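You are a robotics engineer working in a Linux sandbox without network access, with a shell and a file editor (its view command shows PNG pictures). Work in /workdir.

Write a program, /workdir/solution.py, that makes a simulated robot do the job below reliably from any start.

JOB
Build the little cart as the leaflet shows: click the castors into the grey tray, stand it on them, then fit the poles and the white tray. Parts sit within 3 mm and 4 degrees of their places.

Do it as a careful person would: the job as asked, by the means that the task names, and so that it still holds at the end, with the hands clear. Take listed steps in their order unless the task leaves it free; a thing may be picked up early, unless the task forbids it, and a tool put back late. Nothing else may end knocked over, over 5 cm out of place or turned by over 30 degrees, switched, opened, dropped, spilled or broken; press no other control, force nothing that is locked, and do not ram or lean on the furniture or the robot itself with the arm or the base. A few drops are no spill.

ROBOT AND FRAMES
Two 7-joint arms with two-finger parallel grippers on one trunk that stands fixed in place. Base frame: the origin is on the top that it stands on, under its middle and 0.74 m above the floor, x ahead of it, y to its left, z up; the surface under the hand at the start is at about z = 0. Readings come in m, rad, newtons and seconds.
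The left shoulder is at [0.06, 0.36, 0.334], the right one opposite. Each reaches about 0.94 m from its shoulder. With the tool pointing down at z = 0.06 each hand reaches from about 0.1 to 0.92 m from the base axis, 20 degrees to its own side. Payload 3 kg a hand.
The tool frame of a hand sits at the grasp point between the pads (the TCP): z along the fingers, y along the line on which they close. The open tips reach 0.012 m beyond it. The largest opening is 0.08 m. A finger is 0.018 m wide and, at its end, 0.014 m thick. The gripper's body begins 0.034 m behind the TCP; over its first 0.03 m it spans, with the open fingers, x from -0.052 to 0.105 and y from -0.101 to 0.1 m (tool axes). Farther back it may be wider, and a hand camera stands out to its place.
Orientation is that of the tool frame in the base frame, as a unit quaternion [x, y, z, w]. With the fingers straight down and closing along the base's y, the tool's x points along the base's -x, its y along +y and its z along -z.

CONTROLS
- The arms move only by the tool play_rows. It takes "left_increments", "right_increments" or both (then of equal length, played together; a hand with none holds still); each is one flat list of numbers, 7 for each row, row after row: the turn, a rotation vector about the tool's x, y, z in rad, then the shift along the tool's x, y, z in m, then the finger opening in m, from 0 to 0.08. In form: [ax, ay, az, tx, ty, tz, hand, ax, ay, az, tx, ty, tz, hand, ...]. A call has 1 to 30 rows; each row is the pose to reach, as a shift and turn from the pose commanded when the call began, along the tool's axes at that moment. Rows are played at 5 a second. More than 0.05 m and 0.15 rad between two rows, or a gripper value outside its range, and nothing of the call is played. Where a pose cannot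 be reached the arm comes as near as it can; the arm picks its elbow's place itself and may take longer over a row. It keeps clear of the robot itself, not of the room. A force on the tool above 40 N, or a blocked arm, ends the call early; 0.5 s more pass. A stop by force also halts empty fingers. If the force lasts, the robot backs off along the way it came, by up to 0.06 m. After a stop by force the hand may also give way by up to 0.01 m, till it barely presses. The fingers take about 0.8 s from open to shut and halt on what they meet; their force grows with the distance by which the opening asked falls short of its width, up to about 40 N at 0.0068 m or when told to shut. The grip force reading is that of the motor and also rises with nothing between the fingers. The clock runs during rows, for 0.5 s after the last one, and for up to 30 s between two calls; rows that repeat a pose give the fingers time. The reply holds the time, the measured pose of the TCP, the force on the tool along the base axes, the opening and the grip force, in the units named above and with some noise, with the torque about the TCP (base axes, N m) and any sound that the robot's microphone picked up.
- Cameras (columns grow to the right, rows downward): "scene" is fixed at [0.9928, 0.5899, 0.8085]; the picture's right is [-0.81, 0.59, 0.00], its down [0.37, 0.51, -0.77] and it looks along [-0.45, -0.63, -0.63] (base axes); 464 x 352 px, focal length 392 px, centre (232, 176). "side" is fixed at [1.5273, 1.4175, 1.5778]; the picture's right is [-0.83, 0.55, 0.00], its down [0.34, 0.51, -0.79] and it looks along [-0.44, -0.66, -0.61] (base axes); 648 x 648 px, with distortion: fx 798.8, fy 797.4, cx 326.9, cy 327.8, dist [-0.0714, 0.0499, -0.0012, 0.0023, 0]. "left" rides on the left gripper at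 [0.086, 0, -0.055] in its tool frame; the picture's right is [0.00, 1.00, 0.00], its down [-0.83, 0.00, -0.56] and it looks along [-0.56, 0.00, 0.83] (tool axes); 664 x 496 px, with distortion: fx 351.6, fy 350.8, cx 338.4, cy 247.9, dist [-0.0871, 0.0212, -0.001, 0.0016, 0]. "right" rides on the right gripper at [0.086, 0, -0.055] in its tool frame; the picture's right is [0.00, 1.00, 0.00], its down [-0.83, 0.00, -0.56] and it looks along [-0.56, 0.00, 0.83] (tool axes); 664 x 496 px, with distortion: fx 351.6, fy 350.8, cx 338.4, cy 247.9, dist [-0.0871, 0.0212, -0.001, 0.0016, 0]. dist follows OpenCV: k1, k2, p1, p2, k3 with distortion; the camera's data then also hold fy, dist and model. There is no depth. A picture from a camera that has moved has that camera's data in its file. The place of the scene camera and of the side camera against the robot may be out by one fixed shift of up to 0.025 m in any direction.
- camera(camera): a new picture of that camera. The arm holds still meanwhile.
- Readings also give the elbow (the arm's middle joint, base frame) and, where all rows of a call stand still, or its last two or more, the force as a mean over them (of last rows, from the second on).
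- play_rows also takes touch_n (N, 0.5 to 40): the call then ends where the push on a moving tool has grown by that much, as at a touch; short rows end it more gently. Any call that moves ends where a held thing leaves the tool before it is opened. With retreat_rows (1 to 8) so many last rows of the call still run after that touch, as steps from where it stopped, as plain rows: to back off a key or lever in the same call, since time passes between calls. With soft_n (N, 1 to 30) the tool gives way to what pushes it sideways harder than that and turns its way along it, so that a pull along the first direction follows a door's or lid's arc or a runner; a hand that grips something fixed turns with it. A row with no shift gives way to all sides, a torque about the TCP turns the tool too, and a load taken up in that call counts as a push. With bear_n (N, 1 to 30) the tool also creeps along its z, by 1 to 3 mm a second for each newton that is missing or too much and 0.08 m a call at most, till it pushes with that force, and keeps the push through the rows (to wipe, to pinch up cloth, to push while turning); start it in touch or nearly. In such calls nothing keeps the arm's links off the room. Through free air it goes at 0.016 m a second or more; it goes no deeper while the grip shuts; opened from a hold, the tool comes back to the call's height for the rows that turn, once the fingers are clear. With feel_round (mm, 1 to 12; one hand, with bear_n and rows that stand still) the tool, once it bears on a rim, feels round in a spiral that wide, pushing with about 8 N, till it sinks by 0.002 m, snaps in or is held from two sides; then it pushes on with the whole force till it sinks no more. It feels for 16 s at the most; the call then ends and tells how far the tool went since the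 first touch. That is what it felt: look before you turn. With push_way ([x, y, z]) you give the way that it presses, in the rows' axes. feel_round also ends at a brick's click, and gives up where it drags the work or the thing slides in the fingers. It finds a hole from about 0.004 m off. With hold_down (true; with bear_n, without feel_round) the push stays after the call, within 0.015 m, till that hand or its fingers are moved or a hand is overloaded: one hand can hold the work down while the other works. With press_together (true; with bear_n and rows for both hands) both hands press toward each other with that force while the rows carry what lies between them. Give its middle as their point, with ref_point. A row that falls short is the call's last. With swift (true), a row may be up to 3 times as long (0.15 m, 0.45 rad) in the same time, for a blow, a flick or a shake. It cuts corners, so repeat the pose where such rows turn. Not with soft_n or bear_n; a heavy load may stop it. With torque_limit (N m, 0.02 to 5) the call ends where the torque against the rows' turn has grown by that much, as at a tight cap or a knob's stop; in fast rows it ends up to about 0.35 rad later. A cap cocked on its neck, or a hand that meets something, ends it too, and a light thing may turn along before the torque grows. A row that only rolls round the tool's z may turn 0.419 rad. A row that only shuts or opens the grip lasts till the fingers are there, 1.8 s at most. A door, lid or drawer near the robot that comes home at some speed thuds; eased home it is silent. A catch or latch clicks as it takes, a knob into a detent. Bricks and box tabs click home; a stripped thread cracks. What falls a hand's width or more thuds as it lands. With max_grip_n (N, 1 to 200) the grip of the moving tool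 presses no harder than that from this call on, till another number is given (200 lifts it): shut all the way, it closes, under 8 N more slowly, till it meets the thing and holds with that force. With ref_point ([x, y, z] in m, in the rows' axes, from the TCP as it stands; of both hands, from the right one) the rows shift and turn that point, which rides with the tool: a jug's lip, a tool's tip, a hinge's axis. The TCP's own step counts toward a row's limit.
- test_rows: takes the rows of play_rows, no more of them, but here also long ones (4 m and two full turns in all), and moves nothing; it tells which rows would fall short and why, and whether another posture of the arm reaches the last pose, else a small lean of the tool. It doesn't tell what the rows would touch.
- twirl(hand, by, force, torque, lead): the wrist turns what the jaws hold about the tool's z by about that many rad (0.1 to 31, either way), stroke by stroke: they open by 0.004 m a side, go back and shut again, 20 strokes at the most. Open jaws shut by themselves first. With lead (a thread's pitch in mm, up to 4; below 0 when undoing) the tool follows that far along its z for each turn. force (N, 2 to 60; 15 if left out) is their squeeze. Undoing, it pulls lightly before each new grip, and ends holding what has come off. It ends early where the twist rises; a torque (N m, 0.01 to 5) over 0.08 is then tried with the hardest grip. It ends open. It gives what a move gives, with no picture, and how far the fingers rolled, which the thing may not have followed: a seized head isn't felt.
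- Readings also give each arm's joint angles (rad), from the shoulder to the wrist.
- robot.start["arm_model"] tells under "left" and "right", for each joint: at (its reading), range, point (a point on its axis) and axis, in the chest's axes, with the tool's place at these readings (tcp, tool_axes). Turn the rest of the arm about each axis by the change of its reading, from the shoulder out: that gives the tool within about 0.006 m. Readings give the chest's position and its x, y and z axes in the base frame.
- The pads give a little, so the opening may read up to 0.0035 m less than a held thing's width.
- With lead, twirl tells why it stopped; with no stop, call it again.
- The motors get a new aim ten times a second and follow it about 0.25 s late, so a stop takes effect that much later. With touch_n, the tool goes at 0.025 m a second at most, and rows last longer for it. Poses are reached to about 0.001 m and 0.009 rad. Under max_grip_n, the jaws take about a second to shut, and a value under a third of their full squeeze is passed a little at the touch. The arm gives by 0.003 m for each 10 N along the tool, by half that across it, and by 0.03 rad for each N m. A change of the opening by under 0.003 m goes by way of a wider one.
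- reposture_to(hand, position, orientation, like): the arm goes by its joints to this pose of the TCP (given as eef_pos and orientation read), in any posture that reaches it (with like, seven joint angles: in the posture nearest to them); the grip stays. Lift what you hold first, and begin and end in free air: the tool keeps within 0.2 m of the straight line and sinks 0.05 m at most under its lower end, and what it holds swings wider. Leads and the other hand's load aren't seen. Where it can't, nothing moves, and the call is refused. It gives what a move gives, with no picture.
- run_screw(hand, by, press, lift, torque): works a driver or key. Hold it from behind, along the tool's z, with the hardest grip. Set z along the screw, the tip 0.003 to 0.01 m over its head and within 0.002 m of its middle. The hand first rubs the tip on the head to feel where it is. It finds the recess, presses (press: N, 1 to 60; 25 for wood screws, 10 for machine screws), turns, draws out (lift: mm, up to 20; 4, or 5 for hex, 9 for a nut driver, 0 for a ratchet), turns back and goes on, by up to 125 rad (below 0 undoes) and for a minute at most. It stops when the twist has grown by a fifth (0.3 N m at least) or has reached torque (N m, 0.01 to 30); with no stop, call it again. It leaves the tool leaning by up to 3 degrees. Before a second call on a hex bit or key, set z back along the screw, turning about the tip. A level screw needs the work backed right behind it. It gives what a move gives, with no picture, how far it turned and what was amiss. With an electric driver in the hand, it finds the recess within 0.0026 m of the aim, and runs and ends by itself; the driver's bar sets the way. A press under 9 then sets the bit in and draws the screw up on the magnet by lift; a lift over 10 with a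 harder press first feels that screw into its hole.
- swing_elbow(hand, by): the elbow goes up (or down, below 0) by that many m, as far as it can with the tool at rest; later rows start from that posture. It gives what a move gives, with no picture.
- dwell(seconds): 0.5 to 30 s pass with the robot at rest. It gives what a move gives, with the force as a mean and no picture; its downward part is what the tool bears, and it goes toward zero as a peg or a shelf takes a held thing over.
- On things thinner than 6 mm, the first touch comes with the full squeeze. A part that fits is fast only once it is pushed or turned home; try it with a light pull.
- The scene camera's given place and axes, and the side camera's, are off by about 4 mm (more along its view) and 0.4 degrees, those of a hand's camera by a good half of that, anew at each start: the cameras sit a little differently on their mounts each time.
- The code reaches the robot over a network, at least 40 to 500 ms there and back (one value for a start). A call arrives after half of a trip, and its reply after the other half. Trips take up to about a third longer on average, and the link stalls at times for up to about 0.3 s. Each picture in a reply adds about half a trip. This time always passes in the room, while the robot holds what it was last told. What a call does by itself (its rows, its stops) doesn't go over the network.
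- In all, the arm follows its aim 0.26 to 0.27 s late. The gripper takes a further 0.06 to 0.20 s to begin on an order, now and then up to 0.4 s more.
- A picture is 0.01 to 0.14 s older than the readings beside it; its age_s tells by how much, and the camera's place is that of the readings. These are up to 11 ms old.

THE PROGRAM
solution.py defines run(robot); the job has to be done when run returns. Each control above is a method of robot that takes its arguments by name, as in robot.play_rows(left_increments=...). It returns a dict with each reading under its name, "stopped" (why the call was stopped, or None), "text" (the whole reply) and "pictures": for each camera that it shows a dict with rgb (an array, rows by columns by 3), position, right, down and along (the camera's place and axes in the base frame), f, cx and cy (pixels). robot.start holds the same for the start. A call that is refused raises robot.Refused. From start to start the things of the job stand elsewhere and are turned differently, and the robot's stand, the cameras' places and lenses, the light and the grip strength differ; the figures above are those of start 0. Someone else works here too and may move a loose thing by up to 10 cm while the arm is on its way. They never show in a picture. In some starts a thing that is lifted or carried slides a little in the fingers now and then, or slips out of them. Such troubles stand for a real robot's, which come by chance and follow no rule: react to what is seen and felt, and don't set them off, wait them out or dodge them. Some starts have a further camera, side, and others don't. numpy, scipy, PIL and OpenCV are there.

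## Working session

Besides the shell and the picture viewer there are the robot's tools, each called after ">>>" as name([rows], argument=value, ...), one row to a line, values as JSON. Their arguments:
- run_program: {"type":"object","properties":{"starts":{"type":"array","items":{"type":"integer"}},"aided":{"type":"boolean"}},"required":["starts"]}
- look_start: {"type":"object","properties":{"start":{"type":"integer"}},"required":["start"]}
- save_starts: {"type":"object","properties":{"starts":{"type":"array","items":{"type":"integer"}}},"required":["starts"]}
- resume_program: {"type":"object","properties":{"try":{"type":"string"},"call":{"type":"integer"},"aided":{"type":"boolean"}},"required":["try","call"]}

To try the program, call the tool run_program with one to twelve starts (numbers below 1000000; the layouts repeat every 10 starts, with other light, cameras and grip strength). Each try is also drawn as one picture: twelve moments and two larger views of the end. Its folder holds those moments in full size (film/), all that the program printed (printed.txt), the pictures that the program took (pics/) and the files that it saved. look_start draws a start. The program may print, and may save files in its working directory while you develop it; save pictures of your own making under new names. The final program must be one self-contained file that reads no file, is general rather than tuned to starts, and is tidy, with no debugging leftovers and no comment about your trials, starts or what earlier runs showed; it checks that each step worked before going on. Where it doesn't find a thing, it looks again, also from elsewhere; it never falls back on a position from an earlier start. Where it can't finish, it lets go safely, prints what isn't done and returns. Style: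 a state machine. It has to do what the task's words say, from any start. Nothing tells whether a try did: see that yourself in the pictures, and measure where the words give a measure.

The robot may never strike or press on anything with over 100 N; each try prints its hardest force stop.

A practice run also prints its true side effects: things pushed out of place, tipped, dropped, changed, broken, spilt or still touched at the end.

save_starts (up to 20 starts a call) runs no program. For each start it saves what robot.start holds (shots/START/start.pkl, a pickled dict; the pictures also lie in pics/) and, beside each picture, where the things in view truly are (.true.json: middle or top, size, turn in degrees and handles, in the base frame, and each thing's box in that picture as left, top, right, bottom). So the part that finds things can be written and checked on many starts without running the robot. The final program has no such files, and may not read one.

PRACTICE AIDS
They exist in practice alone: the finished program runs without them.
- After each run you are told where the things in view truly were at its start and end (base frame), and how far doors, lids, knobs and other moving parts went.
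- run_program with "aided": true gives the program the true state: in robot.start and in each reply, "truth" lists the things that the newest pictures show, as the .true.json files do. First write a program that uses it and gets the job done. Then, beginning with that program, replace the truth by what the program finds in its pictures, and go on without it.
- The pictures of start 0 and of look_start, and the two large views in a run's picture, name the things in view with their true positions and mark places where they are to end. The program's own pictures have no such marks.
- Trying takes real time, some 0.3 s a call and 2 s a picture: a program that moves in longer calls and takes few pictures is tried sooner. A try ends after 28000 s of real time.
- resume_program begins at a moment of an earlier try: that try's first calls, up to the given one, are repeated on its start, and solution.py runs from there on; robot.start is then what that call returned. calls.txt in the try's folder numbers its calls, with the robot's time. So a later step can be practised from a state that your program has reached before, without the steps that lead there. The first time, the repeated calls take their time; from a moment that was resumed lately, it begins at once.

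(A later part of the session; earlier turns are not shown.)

```bash
cd /workdir; cat src/e_arms.py
```

```text
# -------------------------------------------------------------------------------- arms

class Chain:
    """The joints of one arm, to foresee what it reaches and where its links will be."""

    # Balls that cover the right forearm: from the wrist's middle, along the forearm and along the wrist's axis.
    FOREARM = np.array([(-0.37, 0), (-0.31, 0), (-0.25, 0), (-0.19, 0.03), (-0.13, 0.06), (-0.065, 0.075),
                        (0, 0.08), (0, 0.035), (0, -0.005)])
    RADIUS = 0.065

    def __init__(self, model, chest, tool_pose):
        self.at = np.array(model["at"])
        self.low, self.high = np.array(model["range"]).T + [[0.06], [-0.06]]
        self.points = apply(chest, model["point"])
        self.axes = unit(np.array(model["axis"]) @ chest[:3, :3].T)
        self.tool = tool_pose
        self.mirror = np.sign(self.axes[4] @ (self.points[4] - self.points[3]))

    def forward(self, joints):
        frame, points, directions = np.eye(4), [], []
        for point, axis, change in zip(self.points, self.axes, joints - self.at):
            points.append(frame[:3, :3] @ point + frame[:3, 3])
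            directions.append(frame[:3, :3] @ axis)
            rotation = cv2.Rodrigues(axis * change)[0]
            frame = frame @ pose(point - rotation @ point, rotation)
        return frame @ self.tool, np.array(points), np.array(directions)

    def follow(self, poses, joints):
        """The joint angles at each pose of a path, or None if the arm falls short."""
        postures, low, high = [], np.minimum(self.low, joints), np.maximum(self.high, joints)
        for target in poses:
            for _ in range(12):
                frame, points, directions = self.forward(joints)
                miss = np.r_[target[:3, 3] - frame[:3, 3], 0.3 * rotation_vector(target[:3, :3] @ frame[:3, :3].T)]
                if miss @ miss < 0.002 ** 2:
                    break
                freedom = np.clip(np.minimum(joints - low, high - joints) / 0.3, 0.15, 1)
                slopes = np.vstack([np.cross(directions, frame[:3, 3] - points).T, 0.3 * directions.T]) * freedom
                step = freedom * (slopes.T @ np.linalg.solve(slopes @ slopes.T + 2e-4 * np.eye(6), miss))
                joints = np.clip(joints + step / max(1.0, np.abs(step).max() / 0.3), low, high)
            else:
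                return None
            postures.append(joints)
        return postures

    def postures(self, target):
        """Fresh joint angles that reach a pose: with the elbow up, then ever farther to either side."""
        for swing in (0.0, 0.6, -0.6, 1.2, -1.2):
            joints = np.array([-0.6 * swing, 0.3, swing, 1.8, 0.0, 1.25, (self.low[6] + self.high[6]) / 2])
            frame, points, directions = self.forward(joints)
            aside = heading(target[:3, 3] - 0.2 * target[:3, 2] - points[0]) - heading(frame[:3, 3] - points[0])
            joints[0] += np.radians(aside) * np.sign(directions[0, 2])
            frame, _, directions = self.forward(joints)
            joints[6] += np.radians(wrapped(yaw_of(target) - yaw_of(frame))) * np.sign(directions[6, 2])
            joints = np.clip(joints, self.low, self.high)
            followed = self.follow(glide(self.forward(joints)[0], target, 0.1, 25), joints)
            if followed:
                yield followed[-1]

    def forearm(self, joints):
        _, points, directions = self.forward(joints)
        return points[4] + self.mirror * self.FOREARM @ directions[4:6]

    def at_ease(self, joints):
        """Whether the shoulder and the forearm are not twisted far, and the wrist can still turn both ways."""
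        untwisted = (np.abs(joints[[0, 2, 4]]) < (1.6, 1.6, 2.4)).all()
        return untwisted and self.low[6] + 0.03 < joints[6] < self.high[6] - 0.03

    def links(self, joints):
        _, points, directions = self.forward(joints)
        spine = np.vstack([points[1:4], points[4] + self.mirror * self.FOREARM[[0, 2, 4, 6]] @ directions[4:6]]) / MM
        wrist = (points[4] + np.outer((-0.055, 0.13), self.mirror * directions[5])) / MM
        return [rod(a, b, self.RADIUS / MM) for a, b in (*zip(spine, spine[1:]), wrist)]


HAND_SKIN = skin_of(HAND_SOLIDS, 0.012)


def hand_points(opening, load=()):
    """Points on the hand, its fingers and its load, in the tool's frame."""
    return np.vstack([HAND_SKIN, skin_of(finger_solids(opening), 0.006)] + [solid.skin(0.014)[0] for solid in load])


def camera_pose(position, yaw, pitch):
    """The tool pose that puts the hand's camera at this position."""
    frame = tool(position, yaw, pitch)
    return shifted(frame, -frame[:3, :3] @ CAMERA_AT)


def postures_along(corners, step):
    """Joint angles at most a step (rad) apart on the way through some postures, without the first."""
    return [posture for a, b in zip(corners, corners[1:])
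            for posture in np.linspace(a, b, int(np.abs(b - a).max() / step) + 2)[1:]]


# A route is a path of the tool, then stops of pose and joint angles, and the joint angles at the end.
Route = namedtuple("Route", "path stops joints")


class Router:
    """Finds ways among the solids for an arm and for some points that ride on its tool.

    A load is carried as low as it can be, and is not swung out toward the table's edge.
    """

    MARGIN = 0.022
    DESCENT_STEP = 0.011
    HIGHEST = 0.56

    def __init__(self, chain, points, solids, loaded=False):
        self.chain, self.points, self.solids, self.loaded = chain, points, solids, loaded

    def room(self, poses):
        return clearance(self.solids, np.array([apply(frame, self.points) for frame in poses]), 0.03)

    def forearm_room(self, postures):
        places = np.array([self.chain.forearm(posture) for posture in postures])
        return clearance(self.solids, places, 0.1) - Chain.RADIUS

    def forearm_clear(self, postures):
        return self.forearm_room(postures) > 0.01

    def follow(self, path, joints, watched=0):
        """The joint angles along a path, if the arm is at ease and clear from the watched pose on; else None."""
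        postures = self.chain.follow(path, joints)
        fine = postures and all(map(self.chain.at_ease, postures[watched:])) and self.forearm_clear(postures[watched:])
        return postures if fine else None

    def clear(self, path, end):
        """Whether a path to or from a tight place comes no nearer to anything than that end of it must."""
        return self.room(path) > min(0.008, self.room([end])) - 0.002

    def uprights(self, start, target):
        """For ever greater heights: the way up from the start and the way down to the target, while both are clear."""
        for height in np.arange(max(start[2, 3], target[2, 3]), self.HIGHEST, 0.02):
            lifted, above = (shifted(end, (height - end[2, 3]) * Z) for end in (start, target))
            rise, descent = glide(start, lifted, 0.02, 7), [above] + glide(above, target, self.DESCENT_STEP, 7)
            if self.room([lifted, above]) >= self.MARGIN:
                if not (self.clear(rise, start) and self.clear(descent, target)):
                    return
                yield rise, descent

    @staticmethod
    def crossings(start, end, extra_turn):
        """Level ways between two poses: straight, bowed, or round a corner with the turn before or after it."""
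        straight, way = glide(start, end, 0.03, 6, extra_turn), end[:3, 3] - start[:3, 3]
        yield straight
        if np.linalg.norm(way) < 0.08:
            return
        bulge = np.sin(np.linspace(0, np.pi, len(straight) + 1)[1:])
        for bow in (0.15, -0.15, 0.3, -0.3):
            yield [shifted(frame, bow * share * np.cross(way, Z)) for frame, share in zip(straight, bulge)]
        for leg in (way * X, way * Y):
            for corner, turns in ((shifted(start, leg), (0, extra_turn)), (shifted(end, leg - way), (extra_turn, 0))):
                yield glide(start, corner, 0.03, 6, turns[0]) + glide(corner, end, 0.03, 6, turns[1])

    def sagging(self, start, across, target):
        """The way from the start to the target that hangs as far under a level crossing as there is room."""
        def room_below(frame):
            most = frame[2, 3] - min(start[2, 3], target[2, 3])
            return next((drop for drop in np.arange(0, most, 0.015)
                         if self.room([shifted(frame, -(drop + 0.015) * Z)]) < self.MARGIN), most)

        drops = np.array([room_below(frame) for frame in across])
        drops = np.minimum(drops, np.minimum(np.r_[drops[1:], across[-1][2, 3] - target[2, 3]],
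                                             np.r_[across[0][2, 3] - start[2, 3], drops[:-1]]))
        drops = np.maximum(np.minimum.accumulate(drops), np.minimum.accumulate(drops[::-1])[::-1])
        way = [start] + [shifted(frame, -drop * Z) for frame, drop in zip(across, drops)]
        path = [frame for a, b in zip(way, way[1:]) for frame in glide(a, b, 0.04, 7)]
        return path + glide(way[-1], target, self.DESCENT_STEP, 7)

    def ways(self, start, target, extra_turn):
        """Clear paths to the target: straight if it is near; then up, across and down, the lowest first."""
        if not extra_turn and (np.array(gap_between(start, target)) < (0.12, 10)).all():
            straight = glide(start, target, self.DESCENT_STEP, 7)
            if self.room(straight) > np.clip(self.room([start, target]) - 0.002, 0.005, self.MARGIN):
                yield straight, 0
        farthest = max(start[0, 3], target[0, 3]) + 0.05 if self.loaded else np.inf
        for rise, descent in self.uprights(start, target):
            for across in self.crossings(rise[-1], descent[0], extra_turn):
                if max(frame[0, 3] for frame in across) < farthest and self.room(across) >= self.MARGIN:
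                    if self.loaded:
                        yield self.sagging(start, rise[-1:] + across, target), 1
                    yield rise + across + descent[1:], len(rise)

    def direct(self, start, joints, target, then):
        """The first of these paths that the arm can follow, and after which the further poses are reached."""
        spin = wrapped(yaw_of(target) - yaw_of(start))
        for extra_turn in (0.0, -360.0 * np.sign(spin)):
            if self.follow(glide(start, target, 0.1, 30, extra_turn) + then, joints, -1 - len(then)):
                for path, watched in itertools.islice(self.ways(start, target, extra_turn), 10):
                    postures = self.follow(path + then, joints, watched)
                    if postures:
                        return Route(path, [], postures[-1])
        return None

    def way_up(self, end, joints, height):
        """A clear path up to a height and the joint angles along it; or else no move.

        If need be it takes a step aside, or the tool turns and straightens up on the way.
        """
        top = shifted(end, (height - end[2, 3]) * Z)
        asides = [turn(Z, yaw) @ X * far for far in (0.08, 0.16) for yaw in range(0, 360, 45)]
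        bends = [(top, top)]
        bends += [(corner, shifted(top, aside)) for aside in asides for corner in (top, shifted(end, aside))]
        bends += [(shifted(end, first * Z), tool(top[:3, 3], yaw_of(end) + spin))
                  for first in (0.1, 0.03, 0.0) for spin in (0, 50, -50) if not self.loaded]
        for corner, last in bends:
            if self.room([last]) >= self.MARGIN:
                path = [end] + glide(end, corner, 0.02, 7) + glide(corner, last, 0.02, 7)
                postures = self.clear(path, end) and self.chain.follow(path, joints)
                if postures and self.forearm_clear(postures[2:]):
                    return path, postures
        return [end], [joints]

    def small_steps(self, frame):
        """The poses beside and above a pose; for an empty hand also straighter and turned ones."""
        steps = [shifted(frame, 0.012 * np.array(way)) for way in itertools.product((0, -1, 1), (0, -1, 1), (1, 0))]
        turns = [pose(frame[:3, 3], turn(Z, spin) @ frame[:3, :3]) for spin in (-6, 6)]
        return steps if self.loaded else steps + glide(frame, tool(frame[:3, 3], yaw_of(frame)), 1, 6)[:1] + turns

    def escape(self, start, joints, height):
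        """A path that works its way up to a height, or as high as it gets, and gives up no room that it has won."""
        queue, seen, best = [(0.0, 0, [start], joints, -np.inf)], set(), [start]
        while queue and len(seen) < 20000 and best[-1][2, 3] < height:
            _, _, path, before, least = heapq.heappop(queue)
            postures = self.chain.follow(path[-1:], before)
            rooms = postures and np.minimum((self.room(path[-1:]), self.forearm_room(postures)), 0.014)
            if postures and (rooms > least).all():
                best, least = max(best, path, key=lambda way: way[-1][2, 3]), np.maximum(least, rooms - 0.002)
                for frame in self.small_steps(path[-1]):
                    key, rank = tuple((frame - start).round(3).ravel()), 0.004 * len(path) - frame[2, 3]
                    if key not in seen:
                        seen.add(key)
                        heapq.heappush(queue, (rank, len(seen), path + [frame], postures[0], least))
        return best[1:]

    def swings(self, first, last):
        """Ways of the joints between two postures: straight, or with the tool drawn in from its arc half way."""
        yield [first, last]
        start, middle, end = (self.chain.forward(posture)[0] for posture in (first, (first + last) / 2, last))
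        drawn_in = pose((start[:3, 3] + end[:3, 3]) / 2, middle[:3, :3])
        for posture in (self.chain.follow(glide(middle, drawn_in, 0.05, 7), (first + last) / 2) or [])[-1:]:
            yield [first, posture, last]

    def by_the_joints(self, start, joints, target, then):
        """A way that goes up if it can, swings into a fresh posture, and comes down in it."""
        arrivals = list(filter(None, (self.follow([target] + then, q) for q in self.chain.postures(target))))
        for height in np.arange(max(start[2, 3], target[2, 3]), self.HIGHEST, 0.1) if arrivals else ():
            rise, (*_, first) = self.way_up(start, joints, height)
            for arrival in arrivals[:3]:
                ascent, postures = self.way_up(target, arrival[0], height)
                for corners in self.swings(first, postures[-1]):
                    swept = postures_along(corners, 0.06)
                    frames = [self.chain.forward(q)[0] for q in swept]
                    if self.forearm_clear(swept) and self.room(frames) >= self.MARGIN:
                        stops = [(self.chain.forward(q)[0], q) for q in postures_along(corners, 0.8)[:-1]]
                        return Route(rise[1:], stops + list(zip(ascent, postures))[::2][::-1], arrival[-1])
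        return None

    def route(self, start, joints, target, then, least_room=0.001, may_swing=True):
        """A direct way, or else one by the joints; or None."""
        if self.room([target]) < least_room:
            return None
        direct = self.direct(start, joints, target, then)
        return direct if direct or not may_swing else self.by_the_joints(start, joints, target, then)


class Rig:
    """The robot and its newest readings."""

    def __init__(self, robot):
        self.robot, self.reading = robot, robot.start
        self.left, self.right = Arm(self, "left"), Arm(self, "right")

    def call(self, control, **arguments):
        try:
            self.reading = getattr(self.robot, control)(**arguments)
        except self.robot.Refused as refusal:
            raise Trouble(f"{control} was refused: {refusal}") from refusal
        return self.reading


class Arm:
    """One arm with its gripper and its camera.  Its load is a list of solids in the tool's frame."""

    def __init__(self, rig, side):
        self.rig, self.side = rig, side
        self.sign = 1 if side == "left" else -1
        self.lens = Lens()
        self.opening = 0.08
        self.bias = np.zeros(3)
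        self.load = []
        self.heard_click = False
        self.aim = self.tool
        start = rig.robot.start
        chest = pose(start["chest position"], np.array(start["chest axes"]).T)
        self.chain = Chain(start["arm_model"][side], chest, self.tool)

    def read(self, name):
        return np.array(self.rig.reading[f"{self.side}_{name}"], float)

    @property
    def other(self):
        return self.rig.right if self is self.rig.left else self.rig.left

    @property
    def tool(self):
        return pose(self.read("eef_pos") + self.bias, Rotation.from_quat(self.read("orientation")).as_matrix())

    @property
    def width(self):
        return float(self.read("grip_width"))

    @property
    def joints(self):
        return self.read("joint angles")

    @property
    def solids(self):
        return self.placed(HAND_SOLIDS + finger_solids(self.width)) + self.chain.links(self.joints)

    @property
    def bulk(self):
        return self.solids + self.placed(self.load)

    def placed(self, solids):
        return [solid.moved(self.tool) for solid in solids]

    def look(self):
        """Take a picture.  The camera's place also tells the small bias of the tool's reading."""
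        data = self.rig.robot.camera(camera=self.side)["pictures"][self.side]
        change = np.array(data["position"]) - apply(self.tool, CAMERA_AT)
        self.bias, self.aim = self.bias + change, shifted(self.aim, change)
        return Picture(data, self.lens, self.tool, self.placed(finger_solids(self.width)) + self.other.solids,
                       self.placed(self.load) + self.other.placed(self.other.load))

    def play(self, poses, **options):
        """Go through the poses; returns why the arm stopped early, or None.

        Rows count from the commanded pose, which is not reported.  The aim keeps track of it
        and is drawn a little toward the measured pose after each call.
        """
        while poses:
            start, rows = self.aim, []
            for target in poses[:30]:
                change = inverse(start) @ target
                rows.append([*rotation_vector(change[:3, :3]), *change[:3, 3], self.opening])
                if np.linalg.norm(rows[-1][:3]) > 2.8:
                    break
            reply = self.rig.call("play_rows", **{f"{self.side}_increments": np.ravel(rows).tolist()}, **options)
            self.heard_click |= "snap" in reply["text"] or "click" in reply["text"]
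            end, poses = poses[len(rows) - 1], poses[len(rows):]
            miss = inverse(end) @ self.tool
            miss = np.r_[miss[:3, 3], rotation_vector(miss[:3, :3])]
            if "on the row's line" in (reply["stopped"] or "") and gap_between(start, end)[1] < 1:
                way = unit(end[:3, 3] - start[:3, 3])
                self.aim = shifted(end, way * (way @ (self.tool[:3, 3] - end[:3, 3])))
                return reply["stopped"]
            if reply["stopped"] or "bear_n" in options:
                self.aim = self.tool
                return reply["stopped"]
            if np.linalg.norm(miss[:3]) > 0.012 or np.linalg.norm(miss[3:]) > 0.06:
                self.swing_to(self.tool, self.joints)
                return "it fell short"
            self.aim = end @ twist(0.3 * miss)
        return None

    def run(self, poses, **options):
        stopped = self.play(poses, **options)
        if stopped:
            raise Trouble(f"the {self.side} arm stopped: {stopped}")

    def move(self, target, step=0.03, **options):
        self.run(glide(self.aim, target, step, 6), **options)

    def shift(self, way, step=0.03, **options):
        self.move(shifted(self.aim, way), step, **options)

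    def feel(self, target, force, step=0.005):
        """Move toward the target until something is touched; tells whether something was."""
        stopped = self.play(glide(self.aim, target, step, 2), touch_n=force)
        if stopped and "force" not in stopped:
            raise Trouble(f"the {self.side} arm stopped: {stopped}")
        return bool(stopped)

    def feel_round(self, force):
        """Bear down on a rim and feel round for the hole."""
        self.play([self.aim] * 2, bear_n=force, feel_round=3, push_way=(-self.aim[2, :3]).tolist())

    def grip(self, opening, **options):
        self.opening = opening
        self.play([self.aim] * 3, **options)
        return self.width

    def router(self, solids):
        points = hand_points(max(self.opening, self.width), self.load)
        return Router(self.chain, points, solids + self.other.bulk, bool(self.load))

    def rise(self, height, solids):
        self.run(self.router(solids).escape(self.aim, self.joints, height))

    def try_travel(self, target, solids, then=(), least_room=0.001):
        """Go to the target if there is a clear way; tells whether there was."""
        route = self.router(solids).route(self.aim, self.joints, target, list(then), least_room)
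        if route is None:
            return False
        self.run(route.path)
        for frame, posture in route.stops:
            self.swing_to(frame, posture)
        return True

    def swing_to(self, frame, posture):
        reply = self.rig.call("reposture_to", hand=self.side, position=(frame[:3, 3] - self.bias).tolist(),
                              orientation=Rotation.from_matrix(frame[:3, :3]).as_quat().tolist(), like=posture.tolist())
        self.aim = self.tool
        if reply["stopped"]:
            raise Trouble(f"the {self.side} arm stopped: {reply['stopped']}")

    def travel(self, target, solids, then=()):
        if not self.try_travel(target, solids, then):
            raise Trouble(f"the {self.side} arm has no clear way")
```

```bash
cd /workdir; sed -n 1,330p src/h_job.py
```

```text
# --------------------------------------------------------------------------------- job

CASTOR_ON_TREAD = [pose(0.0225 * Z, turn(Y, angle)) for angle in (85, -135)]
CASTOR_ON_FACE = [pose(0.02 * Z, turn(X, angle)) for angle in (90, -90)]
POLE_AT_REST = pose(POLE_RADIUS * Z, turn(Y, -90))
EMPTY = 0.001
CART_PLACE = np.array([0.48, -0.07])
HANDOVER_PLACES = [(0.52, y, z) for y in (-0.04, 0.05, 0.22) for z in (0.14, 0.18, 0.24, 0.32)]
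CALIBRATION_VIEWS = [((0, 0, 0.34), 0, 25), ((-0.11, 0, 0.292), 0, 0), ((0, 0.07, 0.35), 90, 15),
                     ((0.1, 0, 0.292), 160, 0), ((0, 0, 0.34), 160, 25)]
SURVEY_PLACES = [(0.52, 0.0, 0), (0.44, 0.08, 0), (0.60, -0.05, 0), (0.50, 0.05, 30)]


class Job:
    """The state machine.  Each state does one step and returns the next state."""

    MOST_STEPS = 400
    MOST_SETBACKS = 8

    def __init__(self, robot):
        self.rig, self.scene = Rig(robot), Scene()
        self.left, self.right = self.rig.left, self.rig.right
        self.calibrated = self.cart_placed = self.built = False
        self.overview = []
        self.part = self.grasp = self.seat = None
        self.failed_picks, self.laid, self.hemmed_in, self.parking = [], [], [], []
        self.misses = self.snags = self.setbacks = self.parts_fitted = 0

    def run(self):
        state = self.survey
        for _ in range(self.MOST_STEPS):
            try:
                state = state()
            except Trouble as trouble:
                self.setbacks += 1
                print(f"{state.__name__}: {trouble}")
                state = self.recover if self.setbacks <= self.MOST_SETBACKS else None
            if state is None:
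                break
        self.finish()

    # ---- moving and looking

    def rest(self, arm):
        """Take an arm to its own side of the table; tells whether there was a way."""
        target = tool([0.45, 0.47 * arm.sign - 0.04, 0.38], -45 * arm.sign)
        return gap_between(arm.aim, target)[0] < 0.02 or arm.try_travel(target, self.scene.obstacles())

    def use(self, arm):
        """Get the other arm out of the way of this one."""
        if not (self.rest(arm.other) or self.rest(arm) and self.rest(arm.other)):
            raise Trouble(f"the {arm.other.side} arm has no clear way to its side")
        return arm

    def arms_for(self, point):
        """Both arms, the handier one first."""
        return (self.left, self.right) if point[1] > 0.1 else (self.right, self.left)

    def look_from(self, arm, position, yaw, pitch):
        """A picture from this place of the camera, in a list that is empty if there is no way there."""
        there = arm.try_travel(camera_pose(position, yaw, pitch), self.scene.obstacles(), least_room=0.02)
        return [arm.look()] if there else []

    def look_toward(self, arm, point, screens, choices, earlier=()):
        """The same for the first choice of distance, yaw and pitch that gives a new and open view of a point."""
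        probes = point + 0.02 * np.array([Z, Z + X, Z - X, Z + Y, Z - Y])
        probes = probes[[all(solid.distance(probe) > 0.008 for solid in screens) for probe in probes]]
        for distance, yaw, pitch in choices:
            looks = tool((0, 0, 0), yaw, pitch)[:3, :3] @ turn(Y, 8) @ CAMERA_LOOKS
            eye = point - distance * looks
            if hidden(screens, eye, probes).any() or any(angle_between(looks, point - p.eye) < 20 for p in earlier):
                continue
            for picture in self.look_from(arm, eye, yaw, pitch):
                return [picture]
        return []

    def look_at(self, arm, point, distance, count=1):
        """Pictures of what is at a point, from different directions above it; fewer if there are no more open views."""
        screens, pictures = [solid for solid in self.scene.screens() if solid.distance(point) > 0.015], []
        for _ in range(count):
            choices = itertools.product(distance + np.array([0, 0.06, 0.13, 0.2]),
                                        yaw_of(arm.aim) + np.array([0, 60, -60, 120, -120, 180]), (22, 0, 45))
            pictures += self.look_toward(arm, point, screens, choices, pictures)
        return pictures

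    def look_round(self, arm, point, distance):
        """Pictures of a point from above and from four sides."""
        return [picture for yaw in (-60, 30, 120, 210) for picture in self.look_toward(
            arm, point, [], itertools.product((distance, distance + 0.07), (yaw, yaw - 25, yaw + 25), (0, 12)))]

    def side_views(self, arm, point):
        """A low and a higher picture of a point, from the arm's own side of the table and past the other hand."""
        yaws, screens = -arm.sign * np.array([90, 65, 115, 40]), arm.other.placed(HAND_SOLIDS)
        return [picture for pitch in (-35, -10) for picture in self.look_toward(
            arm, point, screens, itertools.product((0.38, 0.31, 0.46), yaws, [pitch]))]

    # ---- taking stock

    def survey(self):
        """Look at the whole table; after each further setback from other places.  A hand with a part keeps still."""
        x, aside, yaw = SURVEY_PLACES[max(self.setbacks - 1, 0) % len(SURVEY_PLACES)]
        busy = self.part.holder if self.part else None
        pictures = []
        for arm, places in ((self.left, (0.05, 0.32)), (self.right, (-0.53, -0.25))):
            if arm is busy:
                continue
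            if not busy and (arm is self.right or self.overview):
                self.use(arm)
            own = [picture for y in places for picture in self.look_from(arm, (x, y + aside, 0.48), yaw, 32)]
            if arm.lens.table is None and own:
                arm.lens.learn_colours(own)
            pictures += own
        if busy:
            pictures += self.side_views(busy.other, self.scene.grey.centre * (1, 1, 0))
        if not pictures:
            raise Trouble("neither camera gets over the table")
        self.overview = pictures
        return self.take_stock if self.calibrated else self.calibrate_cameras

    def calibrate_cameras(self):
        """Learn how each camera sits from views of the grey tray, keeping above all else that may stand there."""
        self.scene.unknown = [anything_below(0.2)]
        grey = glimpse_grey_tray(self.overview)
        for arm in (self.right, self.left):
            self.use(arm)
            pictures = []
            for offset, yaw, pitch in CALIBRATION_VIEWS:
                position = grey[:3, 3] + np.array(offset) * (1, arm.sign, 1)
                pictures += self.look_from(arm, position, -arm.sign * yaw, pitch)
            if len(pictures) < 3:
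                raise Trouble(f"the {arm.side} camera gets too few views of the grey tray")
            (correction, grey), share = calibrate(pictures, GREY_TRAY, grey)
            print("calibrated", len(pictures), share, correction[:3, 3] * 1000)  # dev
            if share < 0.75:
                raise Trouble("the views of the grey tray disagree")
            arm.lens.correction = correction
        self.calibrated = True
        return self.take_stock

    def take_stock(self):
        self.scene.update(self.overview)
        return self.decide

    def decide(self):
        """Go on with the part in hand, or with the first step of the leaflet that is not done."""
        scene, grey = self.scene, self.scene.grey
        if len(scene.on(grey)) > self.parts_fitted:
            self.parts_fitted, self.setbacks, self.laid = len(scene.on(grey)), 0, []
        if self.part:
            return self.hand_over if self.part in scene.trays and self.grasp.rough and not self.parking else self.place
        if len(scene.on(grey, "castor")) < 4:
            return self.fetch_castor
        self.cart_placed |= scene.cart_stands and np.linalg.norm(grey.centre[:2] - CART_PLACE) < 0.08
        if not (scene.cart_stands and self.cart_placed):
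            return self.fetch_grey_tray
        if not scene.poles_fitted:
            return self.fetch_pole if scene.count("pole") >= 4 else self.seek_pole
        return self.inspect if scene.white.carrier is grey else self.fetch_white_tray

    # ---- where a part may go

    def planner(self, arm, part):
        """A planner with the part's seats in the cart, and with those from which it can be taken anew."""
        scene, grey, board = self.scene, self.scene.grey, self.scene.board
        if self.parking:
            tiers = [self.parking]
        elif part.kind == "castor":
            rests = CASTOR_ON_FACE if abs(part.frame[2, 1]) > 0.7 else CASTOR_ON_TREAD
            stances = [frame for rest in rests for frame in spun(rest, 45)]
            tiers = [[Seat(grey, frame, 0.012, 10.0, 4 * (grey.frame @ frame)[:2, 3].sum())
                      for frame in scene.free_seats(grey, CART_CASTOR_SEATS)],
                     [Seat(board, frame @ pose(SHOULDER, turn(Z, yaw)) @ pose(-SHOULDER), 0.011, 5.0)
                      for frame in scene.free_seats(board, BOARD_CASTOR_SEATS) for yaw in range(0, 360, 30)],
                     [Seat(None, frame) for frame in scene.belly_seats(part, stances)]
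                     + self.table_seats(part, stances, part.centre)]
        elif part.kind == "pole":
            tiers = [self.pole_seats(grey, CART_POLE_SEATS, SOCKET_DEPTH),
                     self.pole_seats(board, BOARD_POLE_SEATS, 0.03),
                     self.table_seats(part, spun(POLE_AT_REST, 45), part.centre)]
        elif part is grey:
            tiers = [self.table_seats(part, spun(pose(CART_HEIGHT * Z, turn(Z, 90)), 180), CART_PLACE),
                     self.air_seats(arm)]
        else:
            tiers = [[Seat(grey, frame, WHITE_SOCKET_DEPTH, 5.0) for frame in spun(pose(TOP_ABOVE_CART * Z), 180)],
                     self.air_seats(arm)]
        if part not in scene.trays:
            tiers[-1] = [seat for seat in tiers[-1] if not among(seat.local, self.laid)]
        return Planner(scene, arm, part, tiers, self.failed_picks)

    def pole_seats(self, carrier, frames, depth):
        return [Seat(carrier, turned @ pose(rotation=turn(X, end)), depth, 6.0, 2 * (carrier.frame @ frame)[0, 3])
                for frame in self.scene.free_seats(carrier, frames) for turned in spun(frame, 30) for end in (0, 180)]

    def table_seats(self, part, stances, near):
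        step, depth = (5, 0.02) if part in self.scene.trays else (15, 0.0)
        places = self.scene.table_seats(part, stances, near, step)
        return [Seat(None, frame, depth, cost=cost) for frame, cost in places]

    @staticmethod
    def air_seats(giver):
        """Where a hand may hold a tray with its open side toward the other hand: low, and best on its long side."""
        on_edge = turn(X, 90 * giver.sign)
        return [Seat(None, pose(place, on_edge @ turn(Z, roll)), cost=25 * place[2] + 8 * place[1] + roll % 180 / 90)
                for place in HANDOVER_PLACES for roll in range(0, 360, 90)]

    # ---- fetching

    def fetch_castor(self):
        """Those on the board go first, which makes room for the loose ones, unless they are hemmed in themselves."""
        scene = self.scene
        for stray in sorted(scene.on(None, "stray"), key=lambda thing: -thing.centre[0]):
            if scene.count("castor") < 4 and (self.hemmed_in or not scene.on(scene.board, "castor")):
                self.identify(stray)
        return self.fetch(scene.on(scene.board, "castor") + scene.on(None, "castor"), "castor")

    def identify(self, stray):
        """Look closely at a loose thing, and enter how it lies if it is a castor.  Tells whether it is."""
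        scene, frame, share = self.scene, stray.frame, 0.0
        pictures = self.look_at(self.use(self.arms_for(stray.centre)[0]), stray.centre, 0.22, 2)
        if pictures:
            floors = [solid for thing in (scene.board, *scene.trays) for solid in thing.solids]
            frame, share = best_of([locate_castor(stray.centre, pictures, scene.screens(stray), floors),
                                    fit(CASTOR, stray.frame, pictures, NEAR, 0.004, scene.screens(stray))])
        print("stray", stray.centre, frame[:3, 3], frame[:3, 2], share)  # dev
        if share > SURE:
            stray.kind, stray.model = "castor", CASTOR
            stray.put(frame, None)
        else:
            stray.kind = "unknown"
        return share > SURE

    def fetch_grey_tray(self):
        return self.fetch([self.scene.grey], "grey tray")

    def seek_pole(self):
        """Look for a lost pole round whatever is not explained, then in the grey tray, then at the board."""
        scene = self.scene
        places = [thing.centre for thing in scene.things if thing.kind in ("stray", "unknown")]
        scene.unknown = [anything_below(0.25)]
        for place in places[:2] + [scene.grey.centre, scene.board.centre, scene.white.centre]:
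            arm = self.use(self.arms_for(place)[0])
            pictures = self.look_round(arm, place * (1, 1, 0) + 0.06 * Z, 0.42)
            guess = scene.guess_pole(pictures)
            if guess is not None and scene.enter_pole(guess, pictures + self.look_at(arm, guess[:3, 3], 0.28, 2)):
                scene.unknown = []
                return self.decide
        raise Trouble("a pole is not found")

    def fetch_pole(self):
        return self.fetch(self.scene.on(None, "pole") + self.scene.on(self.scene.board, "pole"), "pole")

    def fetch_white_tray(self):
        return self.fetch([self.scene.white], "white tray")

    def fetch(self, parts, name):
        """Take one of the parts.  If the hands have no room at them, even after a second look, make some."""
        if not parts:
            raise Trouble(f"no further {name} is found")
        self.parking = []
        if self.pick_up(parts):
            self.hemmed_in = []
            return self.decide
        first_time, self.hemmed_in, self.failed_picks = not self.hemmed_in, parts, []
        if first_time or parts[0] in self.scene.trays:
            raise Trouble(f"there is no way to take a {name}")
        return self.make_room

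    def make_room(self):
        """Take a tray that is in the way, to put it down a little aside."""
        parts, self.hemmed_in = self.hemmed_in, []
        for rank, part in itertools.product((0, 1), parts):
            for tray, seats in clearings(self.scene, self.use(self.arms_for(part.centre)[rank]), part):
                self.parking = seats
                if self.pick_up([tray]):
                    return self.decide
        raise Trouble(f"there is no way to make room at a {parts[0].kind}")

    def pick_up(self, parts):
        """Go for the first of the parts for which there is a plan, and lift it.  Tells whether there was a plan."""
        for rank, part in itertools.product((0, 1), parts):
            belly_up = part in self.scene.trays and part.frame[2, 2] < 0
            arm = self.use(((self.left, self.right) if belly_up else self.arms_for(part.centre))[rank])
            planner = self.planner(arm, part)
            plan = planner.choose(part.frame)
            if plan:
                print("plan", arm.side, part.kind, part.centre, "tilts", round(tilt(part.frame @ plan.grasp.frame)), round(tilt(seat_frame(plan.seat) @ plan.grasp.frame)), plan.grasp[1:], seat_frame(plan.seat)[:3, 3])  # dev
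                self.seat, self.misses, self.snags = plan.seat, 0, 0
                self.failed_picks.append(part.frame @ plan.grasp.frame)
                shifts = planner.way_out(part.frame, plan.grasp)
                if self.take(arm, part, plan.grasp):
                    self.failed_picks = []
                    for way in shifts:
                        arm.shift(way, 0.008)
                    self.check_grip()
                elif len(self.failed_picks) % 3 == 0:
                    raise Trouble(f"the way to the {part.kind} is not clear")
                return True
        return False

    def take(self, arm, part, grasp):
        """Come up to a part, making sure on the way that it is still there, and close on it.

        Tells whether the way to it was still clear after these closer looks.
        """
        scene, pictures = self.scene, []
        arm.opening = grasp.opening
        for distance in (0.14, LIFT):
            target = part.frame @ grasp.frame
            then = [target] if distance == LIFT else []
            if arm.try_travel(withdrawn(target, distance), scene.obstacles(), then, 0.1 * distance):
                pictures.append(arm.look())
                self.check_place(part, pictures)
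        target = part.frame @ grasp.frame
        if not arm.try_travel(withdrawn(target, LIFT), scene.obstacles(), [target]):
            return False
        blocked = arm.feel(target, 4) and gap_between(arm.tool, target)[0] > 0.004
        frame = part.frame
        if blocked or not max(0.7 * grasp.width - 0.002, EMPTY) < arm.grip(0.0) < grasp.width + 0.005:
            arm.grip(grasp.opening)
            arm.move(withdrawn(arm.aim, LIFT), 0.01)
            raise Trouble(f"the fingers did not {'get round' if blocked else 'close on'} the {part.kind}")
        part.put(frame, arm)
        part.local[1, 3] = inverse(grasp.frame)[1, 3]
        self.part, self.grasp = part, grasp._replace(width=arm.width)
        self.note_hold()
        return True

    def check_place(self, part, pictures):
        """See that a part is where it should be: on the table, or in the other hand with its shaded side showing."""
        if part.holder:
```

```bash
cd /workdir; sed -n 330,580p src/h_job.py; cat t82.py
```

```text
        if part.holder:
            self.check_hold(pictures, 0.35)
        elif pictures[-1].inside(pictures[-1].project(part.centre), 30):
            is_tray = part in self.scene.trays
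            sigmas, least_share = FLAT if is_tray else NEAR, QUITE_SURE if is_tray and self.setbacks < 3 else SURE
            if not all(self.scene.confirm(part, chosen, sigmas, least_share) for chosen in (pictures[-1:], pictures)):
                raise Trouble(f"the {part.kind} is not where it was")

    def note_hold(self):
        arm = self.part.holder
        arm.load = [solid.moved(inverse(arm.tool)) for solid in self.scene.whole(self.part)]
        self.grasp = self.grasp._replace(frame=inverse(self.part.local))

    def holds(self):
        return self.part.holder.width > max(0.6 * self.grasp.width, EMPTY)

    def check_grip(self):
        if not self.holds():
            raise Trouble(f"the {self.part.kind} has slipped out of the fingers")

    def check_hold(self, pictures, least_share=0.58):
        """See how the part lies in the fingers now: it may have slid out a little, or else sideways, or turned.

        The pictures of the two hands are brought to agree on it.
        """
        self.check_grip()
        part, hand = self.part, self.part.holder.tool
        views = [picture.of_the_load() for picture in pictures]
        screens = self.scene.screens() + self.scene.riding(part)
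        outward = [pose(z * Z) for z in (0, 0.007, 0.014, 0.021, 0.028)]
        otherwise = [slide @ change for slide in outward for change in
                     [pose(x * X) for x in (-0.016, -0.008, 0.008, 0.016)]
                     + [pose(rotation=turn(axis, angle)) for axis in (Y, Z) for angle in (-18, 18)]
                     + [pose(rotation=turn(X, a) @ turn(Y, b)) for a in (-4, 4) for b in (-4, 0, 4)]]
        fits = []
        for changes, enough in ((outward[:1], 0.8), (outward[1:], 0.74), (otherwise, least_share)):
            guesses = [hand @ change @ part.local for change in changes]
            fits += [fit_in_hand(part.model, guess, views, 0.004, screens, hand) for guess in guesses]
            best = max(fits, key=lambda found: found[1] - np.dot(gap_between(found[0], part.frame), (1.5, 1 / 300)))[0]
            frame, share, offsets = fit_in_hand(part.model, best, views, 0.002, screens, hand)
            print("    hold", len(fits), round(share, 2), np.round((inverse(hand) @ frame - part.local)[:3, 3] * 1000, 1), round(gap_between(frame, part.frame)[1], 1), np.round(offsets[-1] * 1000, 1))  # dev
            if share > enough:
                for picture, offset in zip(pictures, offsets):
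                    picture.given = shifted(picture.given, offset)
                if part.kind == "castor":
                    frame = turned_on_axle(frame, pictures, screens, 0.0 if self.misses > 1 else 0.04)
                    print("    axle", np.round(gap_between(frame, part.frame)[1], 1))  # dev
                part.put(frame, part.holder)
                self.note_hold()
                return
        raise Trouble(f"it does not show how the {part.kind} lies in the fingers")

    # ---- placing

    def choose_seat(self):
        """The seat that was planned for the part in hand, or another if that one no longer does."""
        arm, planner = self.part.holder, self.planner(self.part.holder, self.part)
        if not (np.isfinite(planner.strain(self.grasp, seat_frame(self.seat)))
                and planner.carry(arm.aim, arm.joints, self.grasp, self.seat)):
            plan = planner.choose(held=self.grasp)
            if plan is None:
                raise Trouble(f"there is no way to put the {self.part.kind} anywhere")
            self.seat = plan.seat
            print("new seat", seat_frame(self.seat)[:3, 3])  # dev
        return self.seat

    def hand_over(self):
        """Turn a tray on edge by its rib, and take it from its open side with the other hand."""
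        tray, giver = self.part, self.use(self.part.holder)
        giver.travel(hover(self.choose_seat(), self.grasp), self.scene.obstacles())
        self.check_grip()
        plan = self.planner(giver, tray).successor().choose(tray.frame, tiers=1)
        if not (plan and self.take(giver.other, tray, plan.grasp)):
            raise Trouble(f"the {giver.other.side} hand has no way to the {tray.kind}")
        self.seat, giver.load = plan.seat, []
        giver.grip(0.04)
        giver.move(giver.aim @ pose(-0.08 * Z), 0.02)
        return self.decide

    def place(self):
        """Bring the part in hand over its seat, look, and lower it until it is home.

        The other hand's camera is called in for a tray, for a hand that leans far, and after a miss.
        """
        scene, part, arm = self.scene, self.part, self.use(self.part.holder)
        self.check_grip()
        seat = self.choose_seat()
        goal = seat_frame(seat) @ self.grasp.frame
        arm.travel(hover(seat, self.grasp), scene.obstacles(), [goal])
        self.check_grip()
        if seat.carrier is None:
            self.cart_placed |= part is scene.grey and not self.parking
            return self.lay_down
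        pictures = [] if part is scene.white else [arm.look()]
        if part is scene.white or self.misses or tilt(arm.aim) > 40:
            pictures += self.side_views(arm.other, seat_frame(seat)[:3, 3] - 0.04 * Z)
        self.misses += 1
        self.check_hold(pictures)
        if not scene.confirm(seat.carrier, pictures):
            raise Trouble(f"the {seat.carrier.kind} is not where it was")
        distance, angle = gap_between(goal, seat_frame(seat) @ self.grasp.frame)
        if distance < 0.012 and angle < 8 and self.insert(seat):
            return self.decide
        if self.misses % 3 == 0:
            self.snags += 1
            raise Trouble(f"the {part.kind} does not go home")
        return self.place

    def insert(self, seat):
        """Lower the part into its seat, feeling round if it lands on a rim.  Lets go and tells so if it is home."""
        part, arm = self.part, self.part.holder
        goal = seat_frame(seat) @ self.grasp.frame
        arm.move(hover(seat, self.grasp), 0.01)
        arm.feel(shifted(goal, (seat.depth + 0.005) * Z), 3)
        print("  miss", np.round((arm.tool - goal)[:3, 3] * 1000, 1))  # dev
        arm.heard_click = False
        arm.feel(shifted(goal, -0.003 * Z), seat.force, 0.002)
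        print("  high", round((arm.tool - goal)[2, 3] * 1000, 1), arm.heard_click, arm.read("wrist_force"))  # dev
        on_rim = not arm.heard_click and 0.004 < (arm.tool - goal)[2, 3] < seat.depth + 0.004
        if on_rim and part is not self.scene.white:
            arm.feel_round(seat.force)
            print("  felt", np.round((arm.tool - goal)[:3, 3] * 1000, 1), arm.heard_click)  # dev
        self.check_grip()
        must_click = part.kind == "castor" and seat.carrier is self.scene.grey
        home = arm.heard_click if must_click else (arm.tool - goal)[2, 3] < 0.004
        if home:
            self.let_go(seat_frame(seat), seat.carrier)
        else:
            arm.move(hover(seat, self.grasp), 0.008)
        return home

    def lay_down(self):
        """Lower the part in hand until something bears it, let go, and look how it lies."""
        part, arm = self.part, self.part.holder
        height = min(solid.bounds[0, 2] for solid in self.scene.whole(part))
        arm.feel(shifted(arm.aim, -(height + 0.012) * Z), 6 if part in self.scene.trays else 3, 0.003)
        print("  laid", part.centre, part.frame[:3, 2])  # dev
        on_seat = gap_between(part.frame, seat_frame(self.seat))[0] < 0.03
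        self.let_go(seat_frame(self.seat) if on_seat else part.frame, None)
        self.laid.append(part.frame)
        return self.decide if part.kind == "castor" and not self.snags and self.identify(part) else self.survey

    def let_go(self, frame, carrier):
        """Open the hand that has the part, which is then at this pose, and draw it back."""
        arm = self.part.holder
        self.part.put(frame, carrier)
        self.part, arm.load = None, []
        arm.grip(self.grasp.opening)
        arm.move(withdrawn(arm.aim, LIFT), 0.02)

    # ---- ending

    def inspect(self):
        """See that the white tray is down on all four poles."""
        scene, white = self.scene, self.scene.white
        pictures = self.side_views(self.use(self.arms_for(white.centre)[0]), white.centre - 0.04 * Z)
        if not (scene.confirm(scene.grey, pictures) and scene.confirm(white, pictures, TILTED)):
            raise Trouble("the cart is not where it was")
        print("  gaps", self.gaps() * 1000, white.local[:3, 3])  # dev
        self.built = self.gaps().max() < 0.0025
        return None if self.built else self.press_white_tray

    def gaps(self):
        """How far the white tray stands above its place at each corner."""
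        return apply(self.scene.white.local, POSTS)[:, 2] - TOP_ABOVE_CART

    def press_white_tray(self):
        """Press on the corner that stands highest.  If that has not helped, the tray is fitted anew."""
        scene, white = self.scene, self.scene.white
        self.misses += 1
        if self.misses % 4 == 0:
            white.put(white.frame, None)
            return self.decide
        corner = apply(white.frame, POSTS)[self.gaps().argmax()]
        arm = self.use(self.arms_for(corner)[0])
        arm.grip(0.0)
        arm.travel(tool(corner + 0.03 * Z, yaw_of(arm.aim)), scene.obstacles())
        arm.feel(shifted(arm.aim, -0.045 * Z), 15)
        arm.shift(0.04 * Z)
        return self.inspect

    def recover(self):
        """Give up a part that has left the fingers, put down one that keeps giving trouble, and take stock anew."""
        scene, part = self.scene, self.part
        if part and part.holder.grip(0.0) < EMPTY:
            part.holder.load, part.holder.opening, self.part = [], self.grasp.opening, None
            part.put(part.frame, None)
            scene.things.remove(part)
        scene.unknown, scene.disturbed, self.laid = [], self.calibrated, []
        self.snags += 1
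        if self.part:
            return self.set_down if self.snags > 1 or not self.holds() else self.survey
        only_castors_loose = scene.count("pole") == 4 and all(tray in scene.things for tray in scene.trays)
        height = 0.09 if only_castors_loose else 0.25
        for arm in (self.left, self.right):
            arm.rise(height + 0.1, scene.obstacles())
        scene.unknown = [anything_below(height)]
        return self.survey

    def set_down(self):
        """Put the part in hand where it can be taken anew: a pole in the board, or else on the open table."""
        scene, part, arm = self.scene, self.part, self.part.holder
        self.rest(arm.other)
        stances = [frame @ part.local for frame in spun(tool((0, 0, 0), yaw_of(arm.aim)), 45)]
        skin = apply(inverse(part.frame), skin_of(scene.whole(part), 0.01))
        seats = self.table_seats(part, [pose(-(skin @ s[2, :3]).min() * Z, s[:3, :3]) for s in stances], part.centre)
        if part.kind == "pole":
            seats = self.pole_seats(scene.board, BOARD_POLE_SEATS, 0.03) + seats
        planner, tried = self.planner(arm, part), []
        for seat in seats:
            place = seat_frame(seat)
            if tuple(place[:3, 3].round(2)) in tried or np.isinf(planner.strain(self.grasp, place)):
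                continue
            if arm.try_travel(hover(seat, self.grasp), scene.obstacles(), [place @ self.grasp.frame]):
                self.seat = seat
                if seat.carrier is None:
                    break
                if self.insert(seat):
                    return self.survey
                tried.append(tuple(place[:3, 3].round(2)))
        return self.lay_down

    def finish(self):
        """Leave the hands empty and clear of the work, and tell how far the job has got."""
        scene = self.scene
        scene.unknown = []
        for step in (self.set_down, self.lay_down, lambda: self.let_go(self.part.frame, None)):
            if self.part:
                self.attempt(step)
        self.attempt(lambda: self.rest(self.use(self.right)))
        steps = {"clicking in the castors": len(scene.on(scene.grey, "castor")) == 4,
                 "standing the grey tray on its castors": scene.cart_stands,
                 "fitting the poles": scene.poles_fitted,
                 "fitting the white tray": self.built}
        undone = ", ".join(step for step, done in steps.items() if not done)
        print("The cart is built." if self.built else f"Not done: {undone}.")

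    @staticmethod
    def attempt(step):
        try:
            step()
        except Trouble as trouble:
            print(f"finish: {trouble}")


def run(robot):
    Job(robot).run()
from sim import *
for run,c in (('041_start63',156),('041_start70',118),('044_start90',128)):
    job=state(f'{run}/state{c}.pkl'); a=job.right; print(run,'joints',a.joints,'elbow',a.read('elbow'),'tilt',round(tilt(a.tool)),'yaw',round(yaw_of(a.tool)))
    sc=job.scene; print(' leaflet',sc.leaflet.frame[:3,3],sc.leaflet.half,sc.leaflet.bounds.ravel())
    f=Fake(job); job.rest(a)
    for k,(h,kind,T,q) in enumerate(f.log):
        _,pts,d=a.chain.forward(q); L=a.chain.links(q)
        if k%3==0 or kind=='swing': print('  ',kind,T[:3,3],round(tilt(T)),round(yaw_of(T)),np.round(q,2),'elbow',pts[3],'leaflet',[round(clearance([sc.leaflet],l.skin(0.02)[0],0.2),3) for l in L])
```

```bash
cd /workdir; grep -l "leant" runs/04*/trace.txt runs/03[5-9]*/trace.txt 2>/dev/null; for f in $(grep -l "leant" runs/04*/trace.txt runs/03[5-9]*/trace.txt); do echo == $f; grep -n -B2 -A2 "leant" $f | cut -c1-420; done | head -80; cat sim.py
```

```text
runs/041_start63/trace.txt
runs/041_start70/trace.txt
runs/044_start90/trace.txt
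runs/035_start5/trace.txt
== runs/041_start63/trace.txt
90-  high 0.4 True [2.3 0.4 5.1]
91-== fetch_grey_tray call 156 pic 40 t 421 real 439 cpu 58
92:  [157] play_ r 426.8   [0.5571, -0.1258, 0.3772] F [0.6, -0.1, 0.5] [0.01, -0.03, 0.02] g 0.0564 ['the right upper arm leant on something, up to 4 N']
93-plan left grey tray [ 0.4922 -0.0893  0.001 ] tilts 0 90 (0.03, 0.004, 0, True) [ 0.52 -0.04  0.14]
94-    fit grey tray pic40 [0.93] moved 3.8 0.2 -> [489.08 -91.09  -0.04] yaw 89.93 z [-0.0017  0.0004 -1.    ]
== runs/041_start70/trace.txt
75-  high 0.0 True [ 0.3 -0.2  0.5]
76-== fetch_grey_tray call 118 pic 34 t 297 real 326 cpu 36
77:  [119] play_ r 303.8   [0.5398, -0.1187, 0.4796] F [0.5, -0.6, -0.1] [0.02, 0.01, -0.01] g 0.0568 ['the right upper arm leant on something, up to 4 N']
78-plan left grey tray [ 0.4577 -0.0726  0.0005] tilts 0 90 (0.03, 0.004, 0, True) [ 0.52 -0.04  0.14]
79-    fit grey tray pic34 [0.94] moved 0.3 0.1 -> [457.82 -72.29   0.31] yaw 82.90 z [ 0.      0.0003 -1.    ]
== runs/044_start90/trace.txt
81-  high 1.0 True [0.9 0.7 0.4]
82-== fetch_grey_tray call 128 pic 38 t 295 real 298 cpu 47
83:  [129] play_ r 299.8   [0.5394, -0.1179, 0.3792] F [0.0, 0.0, -0.9] [-0.02, 0.03, 0.02] g 0.0564 ['the right upper arm leant on something, up to 4 N']
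84-plan left grey tray [ 0.4604 -0.0732  0.0006] tilts 0 90 (0.03, 0.004, 0, True) [ 0.52 -0.04  0.14]
85-    fit grey tray pic38 [0.92] moved 2.1 0.3 -> [458.62 -72.79  -0.39] yaw 83.73 z [ 0.     -0.0001 -1.    ]
--
176-== place call 283 pic 78 t 626 real 726 cpu 76
177-== lay_down call 284 pic 78 t 630 real 736 cpu 77
178:  [285] play_ r 631.8 {'touch_n': 6} stopped in row 7 (right hand): the force on the tool changed by as muc [0.48, 0.0641, 0.0917] F [-2.9, -8.5, -10.6] [0.51, -0.14, 0.43] g 0.0045 ['the right forearm leant on something, up to 40 N', 'hardest press of base, trunk or arm so far: 39 N']
179-  laid [ 0.4805 -0.0284  0.103 ] [-0.0041 -0.0013  1.    ]
180:  [286] play_ r 633.8   [0.4798, 0.0643, 0.0915] F [0.6, -1.2, 0.7] [0.01, -0.01, 0.0] g 0.0354 ['the right forearm leant on something, up to 25 N', 'hardest press of base, trunk or arm so far: 39 N']
181-  [287] play_ r 635.0   [0.4805, 0.0623, 0.1364] F [-0.3, -0.1, -0.3] [-0.02, -0.01, -0.03] g 0.0354 ['hardest press of base, trunk or arm so far: 39 N']
182-== survey call 287 pic 78 t 635 real 743 cpu 77
== runs/035_start5/trace.txt
136-    fit castor pic63 [0.78] moved 1.0 1.5 -> [ 520.25 -281.76   21.5 ] yaw -133.74 z [-0.3133 -0.3492 -0.8831]
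137-    fit castor pic63 [0.79] moved 0.3 0.2 -> [ 520.28 -281.93   21.25] yaw -133.84 z [-0.3107 -0.3515 -0.8831]
138:  [226] repos r 765.1   [0.5079, -0.2692, 0.1635] F [0.6, -1.0, -1.3] [0.04, -0.01, -0.02] g 0.0578 ['the right upper arm leant on something, up to 5 N']
139-    fit castor pic64 [0.87] moved 0.9 1.2 -> [ 520.37 -281.49   22.  ] yaw -133.16 z [-0.3162 -0.3354 -0.8874]
140-    fit castor pic64 [0.78] moved 0.2 0.5 -> [ 520.38 -281.67   21.88] yaw -133.08 z [-0.3091 -0.3386 -0.8887]
"""kinematic stand-in for the robot, for planning tests"""
from t7 import *
import re
class Fake:
    class Refused(Exception): pass
    def __init__(s,job):
        s.job=job; s.log=[]; rig=job.rig; rig.robot=s
        for a in (rig.left,rig.right):
            T=a.tool; a.bias=np.zeros(3); s.set(a,T,a.joints,a.width); a.aim=T
    def set(s,a,T,q,w):
        rd=dict(s.job.rig.reading); h=a.side
        rd.update({h+'_eef_pos':T[:3,3].tolist(),h+'_orientation':Rotation.from_matrix(T[:3,:3]).as_quat().tolist(),h+'_joint angles':list(q),h+'_grip_width':w,'stopped':None,'text':''}); s.job.rig.reading=rd; return rd
    def play_rows(s,**k):
        h='left' if 'left_increments' in k else 'right'; a=getattr(s.job,h); rows=np.reshape(k[h+'_increments'],(-1,7))
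        P=[a.aim@twist(np.r_[r[3:6],r[:3]]) for r in rows]
        for p,q in zip([a.aim]+P,P):
            d,an=gap_between(p,q); assert d<0.05 and an<8.6,(d,an)
        Q=a.chain.follow(P,a.joints)
        if Q is None: print('   FELL SHORT'); Q=[a.joints]*len(P)
        s.log+=[(h,'row',p,q) for p,q in zip(P,Q)]
        return s.set(a,P[-1],Q[-1],rows[-1,6] if rows[-1,6]>0 else (s.job.grasp.width if s.job.grasp else 0.01))
    def reposture_to(s,hand,position,orientation,like):
        a=getattr(s.job,hand); T=pose(position,Rotation.from_quat(orientation).as_matrix()); s.log.append((hand,'swing',T,np.array(like)))
        return s.set(a,T,like,a.width)
RUNS={0:'027_start0',1:'031_start31',2:'026_start2',3:'029_start13',4:'027_start4',5:'029_start15',6:'029_start16',7:'028_start7',8:'031_start38',9:'029_start9'}
def layout(k,first='fetch_castor'):
    tr=open(f'runs/{RUNS[k]}/trace.txt').read()
    job=state(f"{RUNS[k]}/state{re.search('== '+first+r' call (\d+)',tr).group(1)}.pkl"); job.fake=Fake(job); job.scene.unknown=[]
    for s in job.scene.on(None,'stray'):
        for m in re.finditer(r'^stray \[(.*?)\] \[(.*?)\] \[(.*?)\] (.*)',tr,re.M):
            a,c,z=(np.array(m.group(i).split(),float) for i in (1,2,3))
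            if np.linalg.norm(a-s.centre)<0.02:
                s.kind,s.model='castor',CASTOR; s.put(pose(c,axes(z,-Z if z[2]>-0.3 else Z)),None); break
    return job
def summary(job,n0,part):
    L=[l for l in job.fake.log[n0:] if l[0]==part.holder.side]; loc=part.local
    pts=apply(inverse(part.frame),skin_of(job.scene.whole(part),0.02))
    low=[apply(l[2]@loc,pts)[:,2].min() for l in L]; c=np.array([(l[2]@loc)[:3,3] for l in L])
    return f"rows {len(L)} swings {sum(l[1]=='swing' for l in L)} bottom mean {np.mean(low):.3f} max {max(low):.3f} maxx {c[:,0].max():.2f} q {np.round(L[-1][3],1)}"
```

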